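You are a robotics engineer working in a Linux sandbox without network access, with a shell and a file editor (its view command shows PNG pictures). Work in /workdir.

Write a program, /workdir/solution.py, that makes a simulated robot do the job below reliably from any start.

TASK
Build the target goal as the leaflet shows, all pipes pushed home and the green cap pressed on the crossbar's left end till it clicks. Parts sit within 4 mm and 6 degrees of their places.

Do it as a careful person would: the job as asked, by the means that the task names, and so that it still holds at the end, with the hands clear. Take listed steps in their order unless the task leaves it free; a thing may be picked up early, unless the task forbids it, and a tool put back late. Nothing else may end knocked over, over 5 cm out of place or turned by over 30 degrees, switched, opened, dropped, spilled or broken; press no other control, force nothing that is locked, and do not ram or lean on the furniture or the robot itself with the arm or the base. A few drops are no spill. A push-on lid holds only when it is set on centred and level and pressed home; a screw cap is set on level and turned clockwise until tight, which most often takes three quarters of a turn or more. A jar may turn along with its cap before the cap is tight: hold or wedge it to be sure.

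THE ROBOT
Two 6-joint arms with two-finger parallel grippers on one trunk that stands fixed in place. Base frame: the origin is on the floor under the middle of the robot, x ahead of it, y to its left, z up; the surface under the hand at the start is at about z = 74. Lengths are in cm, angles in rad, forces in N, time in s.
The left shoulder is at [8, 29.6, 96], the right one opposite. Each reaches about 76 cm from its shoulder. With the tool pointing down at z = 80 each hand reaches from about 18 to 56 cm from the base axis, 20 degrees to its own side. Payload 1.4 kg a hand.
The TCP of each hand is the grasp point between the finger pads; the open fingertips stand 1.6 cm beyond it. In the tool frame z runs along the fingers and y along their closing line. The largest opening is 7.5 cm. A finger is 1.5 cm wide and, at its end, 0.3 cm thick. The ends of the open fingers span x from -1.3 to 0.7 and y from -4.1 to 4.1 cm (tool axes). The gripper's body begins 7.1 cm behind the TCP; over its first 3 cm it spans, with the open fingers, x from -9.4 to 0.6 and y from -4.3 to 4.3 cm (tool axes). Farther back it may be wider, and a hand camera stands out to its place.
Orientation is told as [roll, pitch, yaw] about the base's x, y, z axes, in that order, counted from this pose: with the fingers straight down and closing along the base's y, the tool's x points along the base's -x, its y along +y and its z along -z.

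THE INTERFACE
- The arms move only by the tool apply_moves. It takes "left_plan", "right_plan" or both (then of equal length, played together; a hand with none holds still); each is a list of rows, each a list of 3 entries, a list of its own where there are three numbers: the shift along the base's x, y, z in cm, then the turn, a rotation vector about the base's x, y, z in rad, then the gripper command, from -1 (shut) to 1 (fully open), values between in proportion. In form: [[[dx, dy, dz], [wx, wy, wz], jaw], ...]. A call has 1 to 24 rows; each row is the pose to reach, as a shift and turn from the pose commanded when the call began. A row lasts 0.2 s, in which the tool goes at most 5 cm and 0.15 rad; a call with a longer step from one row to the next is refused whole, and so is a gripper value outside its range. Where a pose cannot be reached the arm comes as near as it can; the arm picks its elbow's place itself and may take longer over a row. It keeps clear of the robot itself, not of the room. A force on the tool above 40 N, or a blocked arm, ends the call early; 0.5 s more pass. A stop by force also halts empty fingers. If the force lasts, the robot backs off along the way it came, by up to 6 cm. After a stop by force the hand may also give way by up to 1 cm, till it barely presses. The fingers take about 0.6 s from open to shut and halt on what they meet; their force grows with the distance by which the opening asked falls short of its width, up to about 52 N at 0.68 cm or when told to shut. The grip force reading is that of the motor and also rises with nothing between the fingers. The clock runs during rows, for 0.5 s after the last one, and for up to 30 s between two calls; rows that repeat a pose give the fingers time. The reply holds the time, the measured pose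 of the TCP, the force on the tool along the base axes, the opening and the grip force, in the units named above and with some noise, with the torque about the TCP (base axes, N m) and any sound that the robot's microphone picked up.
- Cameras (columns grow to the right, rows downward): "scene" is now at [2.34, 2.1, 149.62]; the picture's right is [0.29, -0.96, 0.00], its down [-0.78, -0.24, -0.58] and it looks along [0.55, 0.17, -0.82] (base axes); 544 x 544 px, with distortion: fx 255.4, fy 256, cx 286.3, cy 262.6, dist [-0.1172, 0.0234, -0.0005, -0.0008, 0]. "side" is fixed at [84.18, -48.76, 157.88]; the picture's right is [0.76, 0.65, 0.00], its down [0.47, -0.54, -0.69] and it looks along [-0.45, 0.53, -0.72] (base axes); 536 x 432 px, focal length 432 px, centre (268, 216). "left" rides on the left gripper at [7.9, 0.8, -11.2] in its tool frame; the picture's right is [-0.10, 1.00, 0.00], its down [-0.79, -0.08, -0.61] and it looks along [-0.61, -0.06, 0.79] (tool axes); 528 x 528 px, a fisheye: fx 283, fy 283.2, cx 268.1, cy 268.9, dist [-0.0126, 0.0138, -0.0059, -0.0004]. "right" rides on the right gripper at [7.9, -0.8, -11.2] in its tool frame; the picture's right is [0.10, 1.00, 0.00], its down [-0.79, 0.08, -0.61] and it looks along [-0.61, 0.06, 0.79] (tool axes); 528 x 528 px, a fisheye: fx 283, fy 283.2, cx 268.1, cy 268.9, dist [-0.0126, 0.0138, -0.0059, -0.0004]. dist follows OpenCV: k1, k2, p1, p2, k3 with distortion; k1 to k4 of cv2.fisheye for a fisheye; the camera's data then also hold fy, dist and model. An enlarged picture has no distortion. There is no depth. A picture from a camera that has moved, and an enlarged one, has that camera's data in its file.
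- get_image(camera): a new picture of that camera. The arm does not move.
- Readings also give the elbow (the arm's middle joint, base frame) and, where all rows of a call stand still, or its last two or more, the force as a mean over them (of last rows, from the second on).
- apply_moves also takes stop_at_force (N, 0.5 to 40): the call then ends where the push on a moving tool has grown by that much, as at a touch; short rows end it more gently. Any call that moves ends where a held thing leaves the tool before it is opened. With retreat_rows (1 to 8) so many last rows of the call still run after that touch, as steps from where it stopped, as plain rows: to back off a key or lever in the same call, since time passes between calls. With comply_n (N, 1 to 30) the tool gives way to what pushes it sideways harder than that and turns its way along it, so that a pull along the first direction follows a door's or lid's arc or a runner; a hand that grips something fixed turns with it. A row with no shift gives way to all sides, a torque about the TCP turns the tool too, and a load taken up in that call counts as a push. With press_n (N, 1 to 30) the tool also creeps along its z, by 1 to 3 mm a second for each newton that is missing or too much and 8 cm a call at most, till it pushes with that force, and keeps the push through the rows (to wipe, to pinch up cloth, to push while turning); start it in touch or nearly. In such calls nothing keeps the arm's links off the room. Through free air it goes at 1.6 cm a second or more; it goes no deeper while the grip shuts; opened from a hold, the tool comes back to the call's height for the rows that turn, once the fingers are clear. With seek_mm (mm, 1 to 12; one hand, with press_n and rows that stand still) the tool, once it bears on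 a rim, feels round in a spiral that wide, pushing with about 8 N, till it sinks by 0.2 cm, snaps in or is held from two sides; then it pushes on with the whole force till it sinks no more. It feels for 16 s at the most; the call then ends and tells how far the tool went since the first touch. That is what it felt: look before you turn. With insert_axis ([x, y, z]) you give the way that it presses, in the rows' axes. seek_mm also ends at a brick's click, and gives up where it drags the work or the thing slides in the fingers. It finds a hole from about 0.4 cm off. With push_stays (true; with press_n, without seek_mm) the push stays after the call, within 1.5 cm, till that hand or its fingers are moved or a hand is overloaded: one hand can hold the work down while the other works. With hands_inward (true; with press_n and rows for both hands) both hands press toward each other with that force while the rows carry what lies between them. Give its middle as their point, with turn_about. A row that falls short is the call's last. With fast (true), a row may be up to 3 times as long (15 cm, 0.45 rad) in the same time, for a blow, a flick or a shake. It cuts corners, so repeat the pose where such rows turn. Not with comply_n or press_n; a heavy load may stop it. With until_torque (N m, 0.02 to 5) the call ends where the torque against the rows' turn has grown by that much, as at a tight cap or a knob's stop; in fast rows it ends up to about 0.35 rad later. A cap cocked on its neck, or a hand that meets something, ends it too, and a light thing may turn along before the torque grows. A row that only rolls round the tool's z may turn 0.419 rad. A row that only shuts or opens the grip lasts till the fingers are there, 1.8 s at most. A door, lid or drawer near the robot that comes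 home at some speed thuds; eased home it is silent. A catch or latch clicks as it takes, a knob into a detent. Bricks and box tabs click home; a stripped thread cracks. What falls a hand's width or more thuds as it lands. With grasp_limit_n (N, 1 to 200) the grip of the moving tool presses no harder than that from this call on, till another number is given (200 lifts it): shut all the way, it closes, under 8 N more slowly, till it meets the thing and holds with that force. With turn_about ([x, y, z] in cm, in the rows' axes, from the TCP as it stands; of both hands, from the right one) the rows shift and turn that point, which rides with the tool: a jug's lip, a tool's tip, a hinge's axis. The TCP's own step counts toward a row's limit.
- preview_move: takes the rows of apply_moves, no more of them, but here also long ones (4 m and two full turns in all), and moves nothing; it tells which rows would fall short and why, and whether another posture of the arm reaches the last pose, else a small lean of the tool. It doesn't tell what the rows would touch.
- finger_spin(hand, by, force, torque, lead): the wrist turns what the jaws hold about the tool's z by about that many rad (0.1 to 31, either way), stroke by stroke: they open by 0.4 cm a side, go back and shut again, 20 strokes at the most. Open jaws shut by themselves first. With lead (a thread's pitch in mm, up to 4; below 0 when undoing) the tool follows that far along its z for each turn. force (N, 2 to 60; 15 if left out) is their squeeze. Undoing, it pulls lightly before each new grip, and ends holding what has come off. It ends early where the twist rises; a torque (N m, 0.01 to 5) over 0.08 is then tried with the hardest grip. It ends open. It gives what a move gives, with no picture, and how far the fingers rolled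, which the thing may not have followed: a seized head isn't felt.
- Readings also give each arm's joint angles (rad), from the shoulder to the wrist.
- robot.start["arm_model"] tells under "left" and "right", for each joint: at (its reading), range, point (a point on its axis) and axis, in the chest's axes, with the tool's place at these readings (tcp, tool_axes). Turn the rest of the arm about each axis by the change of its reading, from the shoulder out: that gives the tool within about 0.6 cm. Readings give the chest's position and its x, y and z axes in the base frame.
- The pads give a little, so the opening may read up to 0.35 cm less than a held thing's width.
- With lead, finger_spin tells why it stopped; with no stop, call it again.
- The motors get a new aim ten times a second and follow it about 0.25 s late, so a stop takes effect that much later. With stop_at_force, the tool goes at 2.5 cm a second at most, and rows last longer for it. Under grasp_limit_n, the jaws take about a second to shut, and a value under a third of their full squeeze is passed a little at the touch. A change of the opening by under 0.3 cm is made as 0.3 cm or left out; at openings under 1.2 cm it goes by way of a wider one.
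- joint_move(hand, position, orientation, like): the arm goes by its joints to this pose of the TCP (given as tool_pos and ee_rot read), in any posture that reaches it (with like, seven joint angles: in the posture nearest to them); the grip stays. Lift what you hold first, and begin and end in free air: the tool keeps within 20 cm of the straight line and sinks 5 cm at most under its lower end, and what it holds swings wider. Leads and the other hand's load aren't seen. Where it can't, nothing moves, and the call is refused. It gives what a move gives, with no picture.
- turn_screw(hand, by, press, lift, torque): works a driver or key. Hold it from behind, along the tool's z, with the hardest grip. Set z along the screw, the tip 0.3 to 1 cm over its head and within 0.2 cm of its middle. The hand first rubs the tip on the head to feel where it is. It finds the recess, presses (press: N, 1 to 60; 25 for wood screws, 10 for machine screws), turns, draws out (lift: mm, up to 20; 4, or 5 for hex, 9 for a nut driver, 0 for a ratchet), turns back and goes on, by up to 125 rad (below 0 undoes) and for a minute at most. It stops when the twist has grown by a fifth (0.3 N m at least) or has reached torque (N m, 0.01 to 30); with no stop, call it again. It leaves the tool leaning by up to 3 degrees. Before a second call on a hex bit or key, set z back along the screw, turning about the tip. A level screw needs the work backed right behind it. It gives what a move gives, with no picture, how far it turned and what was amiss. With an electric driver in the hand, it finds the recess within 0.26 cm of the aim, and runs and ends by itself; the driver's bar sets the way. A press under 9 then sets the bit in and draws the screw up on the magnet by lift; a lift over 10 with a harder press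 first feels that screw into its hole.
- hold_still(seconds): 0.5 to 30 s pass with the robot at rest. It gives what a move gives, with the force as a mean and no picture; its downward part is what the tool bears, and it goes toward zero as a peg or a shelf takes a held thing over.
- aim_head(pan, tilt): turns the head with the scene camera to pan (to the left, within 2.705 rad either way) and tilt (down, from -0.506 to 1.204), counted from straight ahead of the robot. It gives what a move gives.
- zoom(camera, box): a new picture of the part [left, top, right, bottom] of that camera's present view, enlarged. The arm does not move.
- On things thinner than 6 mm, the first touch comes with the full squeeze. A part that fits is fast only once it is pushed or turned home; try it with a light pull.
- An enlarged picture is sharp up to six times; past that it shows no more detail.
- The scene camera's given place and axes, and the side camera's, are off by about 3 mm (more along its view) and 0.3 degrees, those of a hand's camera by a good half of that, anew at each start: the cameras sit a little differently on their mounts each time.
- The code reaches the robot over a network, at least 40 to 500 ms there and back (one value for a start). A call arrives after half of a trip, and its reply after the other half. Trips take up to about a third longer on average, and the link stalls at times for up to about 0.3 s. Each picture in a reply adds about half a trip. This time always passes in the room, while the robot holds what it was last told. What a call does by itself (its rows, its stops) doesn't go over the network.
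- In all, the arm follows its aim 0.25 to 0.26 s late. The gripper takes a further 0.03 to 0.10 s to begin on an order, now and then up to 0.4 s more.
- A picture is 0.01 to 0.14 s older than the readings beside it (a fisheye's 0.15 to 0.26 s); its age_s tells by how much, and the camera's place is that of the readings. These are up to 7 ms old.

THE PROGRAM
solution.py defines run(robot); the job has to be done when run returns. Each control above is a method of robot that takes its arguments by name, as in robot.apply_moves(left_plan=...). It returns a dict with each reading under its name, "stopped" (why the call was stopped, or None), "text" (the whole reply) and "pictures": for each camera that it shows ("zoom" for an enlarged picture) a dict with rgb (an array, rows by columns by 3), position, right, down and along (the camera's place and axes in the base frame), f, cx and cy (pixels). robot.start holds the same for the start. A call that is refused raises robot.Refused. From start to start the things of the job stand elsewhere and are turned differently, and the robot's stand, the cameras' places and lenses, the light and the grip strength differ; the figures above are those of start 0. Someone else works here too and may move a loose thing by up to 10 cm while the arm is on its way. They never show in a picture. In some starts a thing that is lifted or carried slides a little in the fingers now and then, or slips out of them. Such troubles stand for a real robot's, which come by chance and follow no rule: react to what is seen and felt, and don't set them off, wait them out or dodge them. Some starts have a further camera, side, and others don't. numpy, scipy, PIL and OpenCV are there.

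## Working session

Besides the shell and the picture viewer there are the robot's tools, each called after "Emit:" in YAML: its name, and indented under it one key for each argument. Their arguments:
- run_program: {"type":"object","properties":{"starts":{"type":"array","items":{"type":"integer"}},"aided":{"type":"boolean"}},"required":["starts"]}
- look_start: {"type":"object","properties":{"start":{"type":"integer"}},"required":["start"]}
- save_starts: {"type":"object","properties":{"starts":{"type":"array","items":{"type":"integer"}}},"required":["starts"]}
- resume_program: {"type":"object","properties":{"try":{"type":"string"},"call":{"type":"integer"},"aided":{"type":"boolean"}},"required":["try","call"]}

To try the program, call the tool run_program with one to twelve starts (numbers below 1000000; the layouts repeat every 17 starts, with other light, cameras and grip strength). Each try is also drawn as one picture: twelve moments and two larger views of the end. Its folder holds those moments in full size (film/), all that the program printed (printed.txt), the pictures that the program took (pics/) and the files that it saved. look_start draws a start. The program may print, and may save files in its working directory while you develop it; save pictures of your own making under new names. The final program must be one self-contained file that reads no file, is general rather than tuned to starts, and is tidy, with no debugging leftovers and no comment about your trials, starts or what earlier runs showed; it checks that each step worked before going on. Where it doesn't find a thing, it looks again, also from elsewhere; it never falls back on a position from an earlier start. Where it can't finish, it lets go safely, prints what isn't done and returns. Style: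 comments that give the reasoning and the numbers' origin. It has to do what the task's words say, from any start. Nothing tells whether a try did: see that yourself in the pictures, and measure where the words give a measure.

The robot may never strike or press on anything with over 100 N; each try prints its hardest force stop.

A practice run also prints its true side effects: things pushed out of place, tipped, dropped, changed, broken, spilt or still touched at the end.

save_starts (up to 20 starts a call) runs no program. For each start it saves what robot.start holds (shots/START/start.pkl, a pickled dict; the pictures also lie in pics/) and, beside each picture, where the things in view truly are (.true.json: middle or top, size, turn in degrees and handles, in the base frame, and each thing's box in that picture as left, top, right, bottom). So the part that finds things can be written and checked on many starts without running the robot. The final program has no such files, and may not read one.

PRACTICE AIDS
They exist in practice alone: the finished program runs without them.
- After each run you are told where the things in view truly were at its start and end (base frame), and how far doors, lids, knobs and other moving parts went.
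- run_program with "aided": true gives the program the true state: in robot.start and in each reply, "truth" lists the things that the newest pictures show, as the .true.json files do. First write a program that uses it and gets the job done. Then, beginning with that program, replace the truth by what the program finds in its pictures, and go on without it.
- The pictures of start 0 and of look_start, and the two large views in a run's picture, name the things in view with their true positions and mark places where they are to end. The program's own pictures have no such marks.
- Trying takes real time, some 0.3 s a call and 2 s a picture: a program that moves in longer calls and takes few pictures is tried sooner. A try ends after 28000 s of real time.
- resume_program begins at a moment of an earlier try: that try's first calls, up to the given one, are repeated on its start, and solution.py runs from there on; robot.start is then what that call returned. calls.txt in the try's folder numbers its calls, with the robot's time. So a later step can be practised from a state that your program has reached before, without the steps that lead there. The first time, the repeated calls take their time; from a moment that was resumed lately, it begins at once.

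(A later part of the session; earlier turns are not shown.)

```bash
cd /workdir && wc -l src/*.py && cat build.sh && cat src/10_geometry.py src/20_parts.py src/30_belief.py
```

```text
   234 src/10_geometry.py
   194 src/20_parts.py
   170 src/30_belief.py
   390 src/40_vision.py
    86 src/45_kinematics.py
   215 src/50_arm.py
   215 src/60_room.py
   329 src/70_plan.py
   589 src/80_job.py
  2422 total
#!/bin/bash
# build.sh [experiment]  -> solution.py
cd /workdir
if [ -z "$1" ]; then cat src/*.py > solution.py; else cat src/*.py devtail.py exp/$1.py > solution.py; fi
python3 -c "import ast;ast.parse(open('/workdir/solution.py').read())"
import contextlib
import functools
import itertools
import operator
from collections import namedtuple

import cv2
import numpy as np
from scipy.sparse.csgraph import dijkstra
from scipy.spatial import ConvexHull
from scipy.spatial.transform import Rotation

# ======================================================================================
# Geometry. Lengths are in cm, angles in rad, poses are 4 x 4 matrices.
# ======================================================================================

X, Y, Z = np.eye(3)
DEG = np.pi / 180
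norm, inv, first = np.linalg.norm, np.linalg.inv, operator.itemgetter(0)


def unit(v):
    return v / (norm(v, axis=-1, keepdims=True) + 1e-12)


def skew(v):
    return np.array([[0, -v[2], v[1]], [v[2], 0, -v[0]], [-v[1], v[0], 0.0]])


def rot(v):
    return cv2.Rodrigues(np.array(v, float))[0]


def rotvec(R):
    v = np.array([R[2, 1] - R[1, 2], R[0, 2] - R[2, 0], R[1, 0] - R[0, 1]]) / 2
    sin, cos = np.sqrt(v @ v), (R[0, 0] + R[1, 1] + R[2, 2] - 1) / 2
    if cos < -0.99:
        return Rotation.from_matrix(R).as_rotvec()
    return v if sin < 1e-9 else v * np.arctan2(sin, cos) / sin


def spin(axis, angle):
    """Rotation matrices about one axis for an array of angles."""
    K, angle = skew(axis), np.asarray(angle)[..., None, None]
    return np.eye(3) + np.sin(angle) * K + (1 - np.cos(angle)) * (K @ K)


def pose(p=(0, 0, 0), R=np.eye(3)):
    T = np.zeros(np.broadcast_shapes(np.shape(p)[:-1], R.shape[:-2]) + (4, 4))
    T[..., :3, :3], T[..., :3, 3], T[..., 3, 3] = R, p, 1
    return T


def shift(v):
    return pose(v)


def turn(v, about=(0, 0, 0)):
    R = rot(v)
    return pose(about - R @ about, R)


def apply(T, points):
    """Points carried by a pose, or by each of an array of poses."""
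    if T.ndim == 2:
        return np.asarray(points) @ T[:3, :3].T + T[:3, 3]
    return points @ np.swapaxes(T[..., :3, :3], -1, -2) + T[..., None, :3, 3]


def adjoint(T):
    """Carries a small motion (shift, turn) from the axes of T to those of its parent."""
    A = np.zeros((6, 6))
    A[:3, :3] = A[3:, 3:] = T[:3, :3]
    A[:3, 3:] = skew(T[:3, 3]) @ T[:3, :3]
    return A


def swing(a, b):
    """The rotation vector of the shortest turn from direction a to direction b."""
    axis = np.cross(a, b)
    return unit(axis) * np.arctan2(norm(axis), np.dot(a, b))


def between(A, B, share):
    """The pose that lies a share of the straight way from A to B."""
    R = rot(share * rotvec(B[:3, :3] @ A[:3, :3].T)) @ A[:3, :3]
    return pose(A[:3, 3] + share * (B[:3, 3] - A[:3, 3]), R)


def gap(A, B):
    """Distance and angle between two poses."""
    return norm(A[:3, 3] - B[:3, 3]), norm(rotvec(A[:3, :3] @ B[:3, :3].T))


def heading(v):
    return np.arctan2(v[1], v[0])


def distance_to_line(points, a, b):
    """Distance of points from the stretch between a and b."""
    along = np.sum((points - a) * (b - a), axis=-1) / np.sum((b - a) ** 2, axis=-1)
    return norm(points - a - np.clip(along, 0, 1)[..., None] * (b - a), axis=-1)


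def spread(length, step, least=2):
    """Evenly spaced shares of a length, about a step apart, that leave out both ends."""
    n = max(least, int(length / step))
    return (np.arange(n)[:, None] + 0.5) / n


class Tube:
    """A round rod or pipe from a to b. `ends` tells which of its rims show as edges."""

    def __init__(self, a, b, radius, colour=None, bore=0.0, ends=(True, True), chamfer=0.0):
        self.a, self.b = np.array(a, float), np.array(b, float)
        self.radius, self.bore, self.chamfer = radius, bore, chamfer
        self.colour, self.ends = colour, ends
        self.length = norm(self.b - self.a)
        self.axis = (self.b - self.a) / self.length
        self.centre, self.reach = (self.a + self.b) / 2, np.hypot(self.length / 2, radius)

    def _spokes(self, radius, step, least):
        u = unit(np.cross(self.axis, X if abs(self.axis[0]) < 0.7 else Y))
        angle = 2 * np.pi * spread(2 * np.pi * radius, step, least)
        return np.cos(angle) * u + np.sin(angle) * np.cross(self.axis, u)

    def edges(self, eye, step):
        """Yields points, tangents, outward directions and whether each is on the outline."""
        side = eye - self.a - (eye - self.a) @ self.axis * self.axis
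        if norm(side) > self.radius * 1.05:
            cos = self.radius / norm(side)
            across = np.cross(self.axis, unit(side)) * np.sqrt(1 - cos ** 2)
            line = self.a + spread(self.length, step) * (self.b - self.a)
            for out in (unit(side) * cos + across, unit(side) * cos - across):
                yield line + out * self.radius, self.axis, out, True
        for shown, centre, face in zip(self.ends, (self.a, self.b), (-self.axis, self.axis)):
            if not shown:
                continue
            out = self._spokes(self.radius, step, 12)
            rim, tangent = centre + out * self.radius, np.cross(self.axis, out)
            facing = (eye - centre) @ face > 0
            outline = (np.sum((eye - rim) * out, axis=1) > 0) != facing
            seen = outline | facing
            outer = (np.sum((eye - rim) * (out + face), axis=1) > 0) == facing
            rim -= self.chamfer * np.where((outer & outline)[:, None], face, out)
            yield rim[seen], tangent[seen], out[seen] + face, outline[seen]
            if self.bore and facing:
                yield centre + out * self.bore, tangent, -out, False

    def hides(self, points, eye, grow):
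        """Which points it hides from the eye when it is `grow` bigger all round."""
        start, ray, grow = points - self.a, eye - points, grow - self.chamfer / 2
        s, r = start @ self.axis, ray @ self.axis + 1e-9
        t0, t1 = (-grow - s) / r, (self.length + grow - s) / r
        start, ray = start - s[:, None] * self.axis, ray - r[:, None] * self.axis
        rr = np.sum(ray * ray, axis=1) + 1e-9
        nearest = -np.sum(start * ray, axis=1) / rr
        miss = np.sum(start * start, axis=1) - nearest ** 2 * rr
        half = np.sqrt(np.maximum((self.radius + grow) ** 2 - miss, 0) / rr)
        first = np.maximum(np.maximum(np.minimum(t0, t1), nearest - half), 0)
        last = np.minimum(np.minimum(np.maximum(t0, t1), nearest + half), 1)
        hidden = first < last
        if self.bore > max(grow, 0):
            half = np.sqrt(np.maximum((self.bore - grow) ** 2 - miss, 0) / rr)
            hidden &= (first < nearest - half) | (last > nearest + half)
        return hidden

    def distance(self, points):
        """Signed distance from its outer surface."""
        along = (points - self.centre) @ self.axis
        radial = norm(points - self.centre - along[:, None] * self.axis, axis=1) - self.radius
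        axial = np.abs(along) - self.length / 2
        return (np.hypot(np.maximum(radial, 0), np.maximum(axial, 0))
                + np.minimum(np.maximum(radial, axial), 0))

    def surface(self, step):
        line = np.linspace(self.a, self.b, int(self.length / step) + 2)
        rings = line[:, None] + self.radius * self._spokes(self.radius, step, 6)
        return np.vstack([rings.reshape(-1, 3), self.a, self.b])


class Hull:
    """A convex solid with the given corners."""

    def __init__(self, corners, colour=None):
        self.corners, self.colour = np.array(corners, float), colour
        hull = ConvexHull(self.corners)
        planes = np.unique(hull.equations.round(6), axis=0)
        self.normals, self.offsets = planes[:, :3], planes[:, 3]
        self.creases = []
        for i, neighbours in enumerate(hull.neighbors):
            for j in neighbours:
                m, n = hull.equations[i, :3], hull.equations[j, :3]
                if i < j and m @ n < 0.999:
                    a, b = self.corners[np.intersect1d(hull.simplices[i], hull.simplices[j])]
                    self.creases.append((a, b, m, n))
        self.triangles = self.corners[hull.simplices]
        self.centre = self.corners.mean(axis=0)
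        self.reach = norm(self.corners - self.centre, axis=1).max()

    def edges(self, eye, step):
        for a, b, m, n in self.creases:
            facing = (eye - a) @ m > 0, (eye - a) @ n > 0
            if any(facing) and not (all(facing) and m @ n > 0.5):     # blunt creases don't show
                yield a + spread(norm(b - a), step) * (b - a), unit(b - a), m + n, not all(facing)

    def hides(self, points, eye, grow):
        height = points @ self.normals.T + self.offsets - grow
        rate = (eye - points) @ self.normals.T + 1e-9
        t = -height / rate
        return (np.maximum(np.where(rate < 0, t, 0).max(axis=1), 0)
                < np.minimum(np.where(rate > 0, t, 1).min(axis=1), 1))

    def distance(self, points):
        return (points @ self.normals.T + self.offsets).max(axis=1)

    def surface(self, step):
        lines = [a + spread(norm(b - a), step, 0) * (b - a) for a, b, _, _ in self.creases]
        return np.vstack([self.corners, self.triangles.mean(axis=1)] + lines)


def box(xs, ys, zs, colour=None):
    return Hull(list(itertools.product(xs, ys, zs)), colour)


def skin_of(solids, step):
    return np.vstack([solid.surface(step) for solid in solids])


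def distance_to(solids, points):
    flat = points.reshape(-1, 3)
    return np.min([solid.distance(flat) for solid in solids], axis=0).reshape(points.shape[:-1])


# ======================================================================================
# The kit. Sizes are measured from enlarged pictures. Each part has its origin in the
# middle of its underside as it is fitted, with z up, y to the left and x to the back.
# ======================================================================================

TABLE = 74.0                 # height of the table top, from the robot's description
TRAY = 74.6                  # floor of the two trays
CRADLE = 76.83               # axis of a pipe on its cradles
PIPE, PIPE_BORE = 1.065, 0.78         # radii of half-inch pipe
FITTING, FITTING_BORE = 1.415, 1.18   # radii of sockets, caps and the tees' stems
HALF_WIDTH, HALF_DEPTH = 12.5, 6.0    # from the frame's middle to its four sockets
SOCKET_TOP, SOCKET_FLOOR = 5.86, 2.87
PLATE = 0.35                 # top of the frame's green plate
SLOT_X, SLOT_PITCH, SLOT_TOP = -0.5, 6.8, 2.15
SHORT, LONG = 12.97, 16.97   # lengths of the pipes
BAR_SHAFT, BAR = 31.3, 33.35  # the crossbar up to its collar, and with it
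BAR_BALANCE = 17.5           # the collar draws its centre of mass off the middle
CAP_HEIGHT, CAP_DEPTH = 2.0, 1.8
NET_HEIGHT, PAD_HEIGHT = 8.0, 10.97
TEE_AXIS, TEE_HALF, TEE_DEPTH = 3.88, 2.19, 2.4
DISC = 2.7                   # radius of a target
TARGET_HEIGHT = {"yellow": 7.7, "blue": 11.7, "orange": 7.7}   # leaflet, left to right


def frame_shape():
    w, d, h, stub = HALF_WIDTH, HALF_DEPTH, FITTING, 3.4
    solids = [box((-7.2, d), (-w, w), (0, PLATE), "green"),
              Tube((d, stub - w, h), (d, w - stub, h), PIPE, "white", ends=(False, False))]
    for side in (1, -1):
        y = side * w
        solids += [Tube((stub - d, y, h), (d - stub, y, h), PIPE, "white", ends=(False, False)),
                   Tube((d, y, h), (d, y - side * stub, h), FITTING, "white", ends=(False, True))]
        for x in (d, -d):
            end = x - np.sign(x) * stub
            solids += [Tube((x, y, 0), (x, y, SOCKET_TOP), FITTING, "white", FITTING_BORE),
                       Tube((x, y, 0.1), (x, y, SOCKET_FLOOR), FITTING - 0.1),
                       Tube((x, y, h), (end, y, h), FITTING, "white", ends=(False, True))]
    for y in (SLOT_PITCH, 0, -SLOT_PITCH):
        for dx, dy in ((0.83, 1.13), (0.44, 0.74)):      # the block, and the slot in it
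            solids.append(box((SLOT_X - dx, SLOT_X + dx), (y - dy, y + dy), (PLATE, SLOT_TOP), "black"))
    return solids


def pipe_shape(length):
    return [Tube((0, 0, 0), (0, 0, length), PIPE, "white", PIPE_BORE)]


def bar_shape():
    """The crossbar runs along its z from the free end to the collar."""
    return [Tube((0, 0, 0), (0, 0, BAR_SHAFT), PIPE, "white", PIPE_BORE, (True, False)),
            Tube((0, 0, BAR_SHAFT), (0, 0, BAR), FITTING, "white")]


def cap_shape(colour):
    """The low dome on top has no edge of its own, so the model ends at the shoulder."""
    return [Tube((0, 0, 0), (0, 0, CAP_HEIGHT), FITTING, colour)]


def pad_shape():
    return [Tube((0, 0, 0), (0, 0, PAD_HEIGHT), 1.99, "red", 1.33)]


def tee_shape():
    return [Tube((0, 0, 0), (0, 0, TEE_AXIS - 1.1), FITTING, "white", FITTING_BORE, (True, False)),
            Tube((0, -TEE_HALF, TEE_AXIS), (0, TEE_HALF, TEE_AXIS), 1.47, "white", 1.28)]


def net_shape():
    rail = (1.42 - HALF_WIDTH, HALF_WIDTH - 1.42)
    sleeves = [Tube((0, y, 0), (0, y, NET_HEIGHT), 1.46, "black", 1.29) for y in (HALF_WIDTH, -HALF_WIDTH)]
    rails = [box((-0.25, 0.25), rail, zs, "black") for zs in ((0, 0.8), (NET_HEIGHT - 0.8, NET_HEIGHT))]
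    return sleeves + rails + [box((-0.05, 0.05), rail, (0.8, NET_HEIGHT - 0.8))]


def target_shape(colour):
    """A disc with a white ring on each face, on a stem with a tapered tip."""
    middle = TARGET_HEIGHT[colour] - DISC
    stem = box((-0.4, 0.4), (-0.7, 0.7), (0.26, middle - DISC + 0.1)).corners
    tip = itertools.product((-0.27, 0.27), (-0.57, 0.57), [0])
    return [Tube((-0.4, 0, middle), (0.4, 0, middle), DISC, colour, chamfer=0.1),
            Tube((-0.43, 0, middle), (0.43, 0, middle), 1.76, "white", 1.1),
            Hull([*tip, *stem, middle * Z], colour)]


def leaflet_shape():
    """An A3 sheet that leans back by 30 degrees."""
    sheet = box((0, 0.2), (-21, 21), (0, 29.7)).corners
    return [Hull(apply(turn(Y * 30 * DEG), sheet), "white")]


@functools.cache
def cradle_shape():
    return [box((-0.9, 0.9), ys, (TRAY, top))
            for ys, top in (((-2.3, 2.3), 75.7), ((1.2, 2.1), 77.1), ((-2.1, -1.2), 77.1))]


@functools.cache
def holder_shape():
    return [box((-0.9, 0.9), (-1.2, 1.2), (TABLE, 76.6))]


def palm_shape(lens):
    """The gripper without fingers, in its tool frame: slide, motor, plug, stalk and camera."""
    back = apply(lens, -2.3 * Z)
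    return [box((-9.4, 0.6), (-4.3, 4.3), (-9.3, -7.1)), Tube((-4.4, 0, -9.3), (-4.4, 0, -19.5), 3.0),
            box((-9.4, -7), (-1.5, 1.5), (-12.5, -9.3)),
            Tube((-1.4, 0, -12.5), back, 0.7), Tube(apply(lens, -0.4 * Z), back, 1.45)]


@functools.lru_cache
def fingers_shape(opening):
    outline = [(0.6, 0, 1.5), (0.6, 0.3, 1.5), (-0.4, 0, 1.6), (-0.4, 0.3, 1.6),
               (-1.5, 0, -7.1), (0.4, 2.6, -6.1), (0.4, 2.6, -7.1),
               (-7.4, 0, -6.1), (-7.4, 0, -7.1), (-8.4, 2.6, -6.1), (-8.4, 2.6, -7.1)]
    return [Hull([(x, side * (opening / 2 + y), z) for x, y, z in outline]) for side in (1, -1)]


# The tool's pose in a part's frame, the part's width there, and how little it is liked.
Grasp = namedtuple("Grasp", "tool width cost")
# What like parts share: their solids, the turns that leave them looking the same, their
# grasps, the ways that they can rest (first as they are laid out) and the squeeze in N.
Kind = namedtuple("Kind", "solids twins grasps rests squeeze")

UPRIGHT, LYING, SIDEWAYS, UPSIDE_DOWN = (turn(v * np.pi) for v in (0 * Z, Y / 2, X / 2, Y))
ROUND = pose(R=spin(Z, np.arange(0, 360, 15) * DEG))
TWO_WAYS = ROUND[::12]


def grasps(width, heights, pitches, yaws=(0,), bite=0.0, cost=0.0, on=np.eye(4)):
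    """Grasps on the z axis of a part, or of a frame `on` it; the axis passes `bite` beyond the TCP."""
    return [Grasp(on @ pose(Z * height, tool_axes(yaw * DEG, pitch * DEG)) @ shift((0.2, 0, -bite)),
                  width, cost + (pitch / 120) ** 2)
            for height, pitch, yaw in itertools.product(heights, pitches, yaws)]


def either_end(length):
    return np.concatenate([ROUND, ROUND @ turn(Y * np.pi, Z * length / 2)])


def pipe_kind(length):
    heights = np.linspace(length / 2, length - 1.7, 3)
    return Kind(pipe_shape(length), either_end(length),
                grasps(2 * PIPE, heights, range(-90, 91, 15)), [LYING, UPRIGHT], 200)


def cap_kind(colour):
    held = grasps(2 * FITTING, [1.25], range(-90, 91, 15), bite=0.75)
    # At full stretch a shallower hold gains reach, but leaves less for the cap to slide.
    for bite, cost in ((0.75, 0.3), (0.97, 0.8), (1.2, 2.2)):
        held += grasps(2 * FITTING, [1.5], (37, 42, 46, 49, 51, 53, 55), bite=bite, cost=cost)
    from_below = grasps(2 * FITTING, [1.0], range(120, 241, 30), bite=0.9, cost=1)
    return Kind(cap_shape(colour), ROUND, held + from_below, [UPRIGHT, LYING, UPSIDE_DOWN], 200)


def target_kind(colour):
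    middle = TARGET_HEIGHT[colour] - DISC
    by_rim = grasps(2 * DISC, [middle], (-15, 0, 15, 30, 37, 45, 52))
    for roll in (-40, -20, 20, 40):
        by_rim += grasps(2 * DISC, [middle], (15, 30, 42), cost=abs(roll) / 50, on=turn(X * roll * DEG, middle * Z))
    by_faces = grasps(0.8, [middle + 1], range(-75, 76, 25), [90], cost=1.5)
    from_flat = grasps(2 * DISC, [middle], (-90, -60, 75, 90, 120), bite=1.3, cost=1)
    return Kind(target_shape(colour), TWO_WAYS, by_rim + by_faces + from_flat, [UPRIGHT, LYING], 200)


def tee_kind():
    by_ends = grasps(2 * TEE_HALF, [TEE_AXIS], range(-90, 121, 15), bite=-0.1)
    across = grasps(2.94, [TEE_AXIS], range(-90, 91, 15), [90])
    for y, roll in itertools.product((-1.7, 1.7), (-20, 20)):        # aslant, beside the stem
        across += grasps(2.94, [0], (0, 30), [90], bite=0.9, cost=2.5, on=pose((0, y, TEE_AXIS), rot(Y * roll * DEG)))
    by_stem = grasps(2 * FITTING, [1.3], (60, 90, 120, 150), range(0, 180, 30), bite=0.8, cost=1)
    return Kind(tee_shape(), TWO_WAYS, by_ends + across + by_stem, [UPRIGHT, LYING, SIDEWAYS], 200)


def net_kind():
    on_sleeve = grasps(2.92, (4.0, 6.0), range(15, 91, 15), range(30, 151, 15), bite=0.3, on=shift(-HALF_WIDTH * Y))
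    return Kind(net_shape(), TWO_WAYS, on_sleeve, [UPRIGHT, LYING], 200)


def kit():
    """The names and kinds of all things, those first that are the hardest to mistake."""
    bar = Kind(bar_shape(), ROUND,
               grasps(2 * FITTING, [BAR - 0.8], range(-90, 91, 15), bite=0.7)
               + grasps(2 * PIPE, (14, 17, 23, 26), (-120, -105, -90, -60, -45, 45, 60, 75, 90, 105, 120)),
               [LYING], 200)
    pad = Kind(pad_shape(), either_end(PAD_HEIGHT),
               grasps(3.98, (5.5, 7.5, 9.5), range(-90, 91, 15)), [UPRIGHT, LYING], 15)
    return [("leaflet", Kind(leaflet_shape(), ROUND[:1], [], [UPRIGHT], 0)),
            ("frame", Kind(frame_shape(), ROUND[:1], [], [UPRIGHT], 0)),
            ("net", net_kind()), *[(colour + " target", target_kind(colour)) for colour in TARGET_HEIGHT],
            *[("pad", pad)] * 2, *[("short pipe", pipe_kind(SHORT))] * 2, ("crossbar", bar),
            *[("long pipe", pipe_kind(LONG))] * 2, *[("tee", tee_kind())] * 2,
            ("green cap", cap_kind("green")), *[("black cap", cap_kind("black"))] * 2]


# ======================================================================================
# What is known about the room: one Kalman filter over the poses of the parts, the hands
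# and the cameras. Keeping them together matters, since the offset between a held part
# and its seat is known far better than where either of them is.
# ======================================================================================


def sigmas(shift_by, turn_by):
    return np.r_[np.broadcast_to(shift_by, 3), np.broadcast_to(turn_by, 3)]


class Belief:
    def __init__(self):
        self.P = np.zeros((0, 0))
        self.unknowns = []

    def add(self, unknown, sigma):
        n = len(self.P)
        self.P = np.pad(self.P, (0, len(sigma)))
        self.P[n:, n:] = np.diag(np.square(sigma))
        self.unknowns.append(unknown)
        return slice(n, len(self.P))

    def save(self):
        return self.P.copy(), [u.value.copy() for u in self.unknowns]

    def restore(self, saved, step=None):
        """Goes back to a saved state, moved by `step` if one is given."""
        self.P = saved[0].copy()
        for unknown, value in zip(self.unknowns, saved[1]):
            unknown.value = value.copy() if step is None else unknown.moved(value, step[unknown.slot])

    def observe(self, H, miss, sigma):
        """Takes in that H times the unknowns should change by `miss`, give or take `sigma`."""
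        gain = self.P @ H.T @ inv(H @ self.P @ H.T + np.diag(np.square(sigma)))
        self.restore(self.save(), gain @ miss)
        shrink = gain @ H @ self.P
        self.P -= (shrink + shrink.T) / 2


class Node:
    """An uncertain pose (`value`) relative to a parent, or to the base if it has none."""

    def __init__(self, belief, value, sigma, parent=None):
        self.belief, self.value, self.parent = belief, value, parent
        self.slot = belief.add(self, sigma)

    @staticmethod
    def moved(value, step):
        return value @ pose(step[:3], rot(step[3:]))

    @property
    def pose(self):
        return self.value if self.parent is None else self.parent.pose @ self.value

    def motion(self):
        """How it moves, in base axes, with each of the filter's unknowns."""
        G = np.zeros((6, len(self.belief.P))) if self.parent is None else self.parent.motion()
        G[:, self.slot] += adjoint(self.pose)
        return G

    def loosen(self, shift_by, turn_by, frame=None):
        """Admits that it may have moved, along and about the axes of `frame`."""
        A = np.eye(6) if frame is None else adjoint(inv(self.pose) @ frame)
        self.belief.P[self.slot, self.slot] += A @ np.diag(sigmas(shift_by, turn_by) ** 2) @ A.T

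    def fade(self, keep, sigma):
        """Lets an offset decay toward nought, with `sigma` as its lasting scatter."""
        P = self.belief.P
        self.value = between(np.eye(4), self.value, keep)
        P[self.slot] *= keep
        P[:, self.slot] *= keep
        P[self.slot, self.slot] += np.diag(sigma ** 2) * (1 - keep ** 2)

    def place(self, value, parent=None):
        """Forgets all about it and sets it anew."""
        self.value, self.parent = value, parent
        self.belief.P[self.slot] = 0
        self.belief.P[:, self.slot] = 0

    def attach(self, parent):
        """From now on it rides with another parent; it stays where it is."""
        T, G, P = self.pose, self.motion(), self.belief.P
        if parent is not None:
            G -= parent.motion()
        F = adjoint(inv(T)) @ G
        self.parent, self.value = parent, T if parent is None else inv(parent.pose) @ T
        rows = F @ P
        P[self.slot], P[:, self.slot] = rows, rows.T
        P[self.slot, self.slot] = rows @ F.T

    def doubt(self, frame, other=None):
        """Standard deviations of its pose against another node, in the axes of `frame`."""
        G = adjoint(inv(frame)) @ (self.motion() - (0 if other is None else other.motion()))
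        return np.sqrt(np.maximum(np.diag(G @ self.belief.P @ G.T), 0))


class Part(Node):
    def __init__(self, belief, name, kind):
        super().__init__(belief, np.eye(4), np.zeros(6))
        self.name, self.kind, self.solids = name, kind, kind.solids
        self.colour = kind.solids[0].colour
        self.round = len(kind.twins) > 2
        self.is_pipe = self.round and self.colour == "white"
        self.skin = skin_of(kind.solids, 1.5)
        self.middle = (self.skin.min(axis=0) + self.skin.max(axis=0)) / 2
        self.reach = norm(self.skin - self.middle, axis=1).max()
        self.known = False      # its place is known
        self.fitted = False     # it is part of the goal
        self.holder = None      # the arm that carries it
        self.as_grasped = self.value     # its pose in that arm's hand when the fingers closed
        self.tried = []         # the tool's poses in the grasps tried on it
        self.hints = []         # poses at which to look first, from its loss till it is grasped
        self.refuted = []       # places where it seemed to be since, but was not
        self.was_lost = False

    @property
    def centre(self):
        return apply(self.pose, self.middle)

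    def unsettle(self, scale=1.0):
        """Admits a multiple of the shift (cm) and turn (degrees) that commonly goes unnoticed."""
        if self.holder and not self.fitted:      # the pads leave it free to slide and swing
            shift_by, turn_by, axes = (0.15, 0.02, 0.15), (0.3, 2, 0.3), self.holder.hand.pose
        elif self.parent:        # seated on the goal
            shift_by, turn_by, axes = 0.04, 0.3, shift(self.centre)
        else:
            shift_by, turn_by, axes = (0.12, 0.12, 0.03), (0.2, 0.2, 1.2), shift(self.centre)
        self.loosen(np.multiply(shift_by, scale), np.multiply(turn_by, scale * DEG), axes)

    def rewind(self):
        """Goes back to how it sat when the fingers closed, as later fits seem to have gone astray."""
        self.place(self.as_grasped, self.holder.hand)
        self.unsettle(2)

    def pierces(self, other):
        return distance_to(other.solids, apply(inv(other.pose) @ self.pose, self.skin)).min() < -0.6

    def lose(self):
        """Admits that it is not where it was thought to be."""
        if self.hints:
            self.refuted.append(self.centre)
        self.hints = self.hints or [self.pose]
        self.place(self.pose)
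        self.known, self.holder, self.was_lost = False, None, True

    def odds(self, T):
        """A bonus for finding it at this pose. Someone may move a thing by 10 cm, but won't tip it."""
        centre = apply(T, self.middle)
        far = min((norm((centre - apply(hint, self.middle))[:2]) for hint in self.hints), default=0)
        ups = (T @ self.kind.twins)[:, 2, 2]
        as_it_was = bool(self.hints) and far < 12 and np.abs(ups - self.hints[0][2, 2]).min() < 0.3
        return 0.1 * as_it_was - min(far / 400, 0.1) - 0.2 * any(norm(centre - place) < 2 for place in self.refuted)

    def relabel(self, twin):
        """Counts its pose from another of the turns that look the same."""
        A, P = adjoint(inv(twin)), self.belief.P
        self.value, self.as_grasped = self.value @ twin, self.as_grasped @ twin
        P[self.slot] = A @ P[self.slot]
        P[:, self.slot] = P[:, self.slot] @ A.T

    def pin(self, points, other, direction, values, sigma):
        """Takes in where some of its points lie along a direction of another node or the base."""
        frame = np.eye(4) if other is None else other.pose
        points = apply(inv(frame) @ self.pose, points)
        G = adjoint(inv(frame)) @ (self.motion() - (0 if other is None else other.motion()))
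        H = np.c_[direction + 0 * points, np.cross(points, direction)] @ G
        self.belief.observe(H, values - points @ direction, np.full(len(points), sigma))
```

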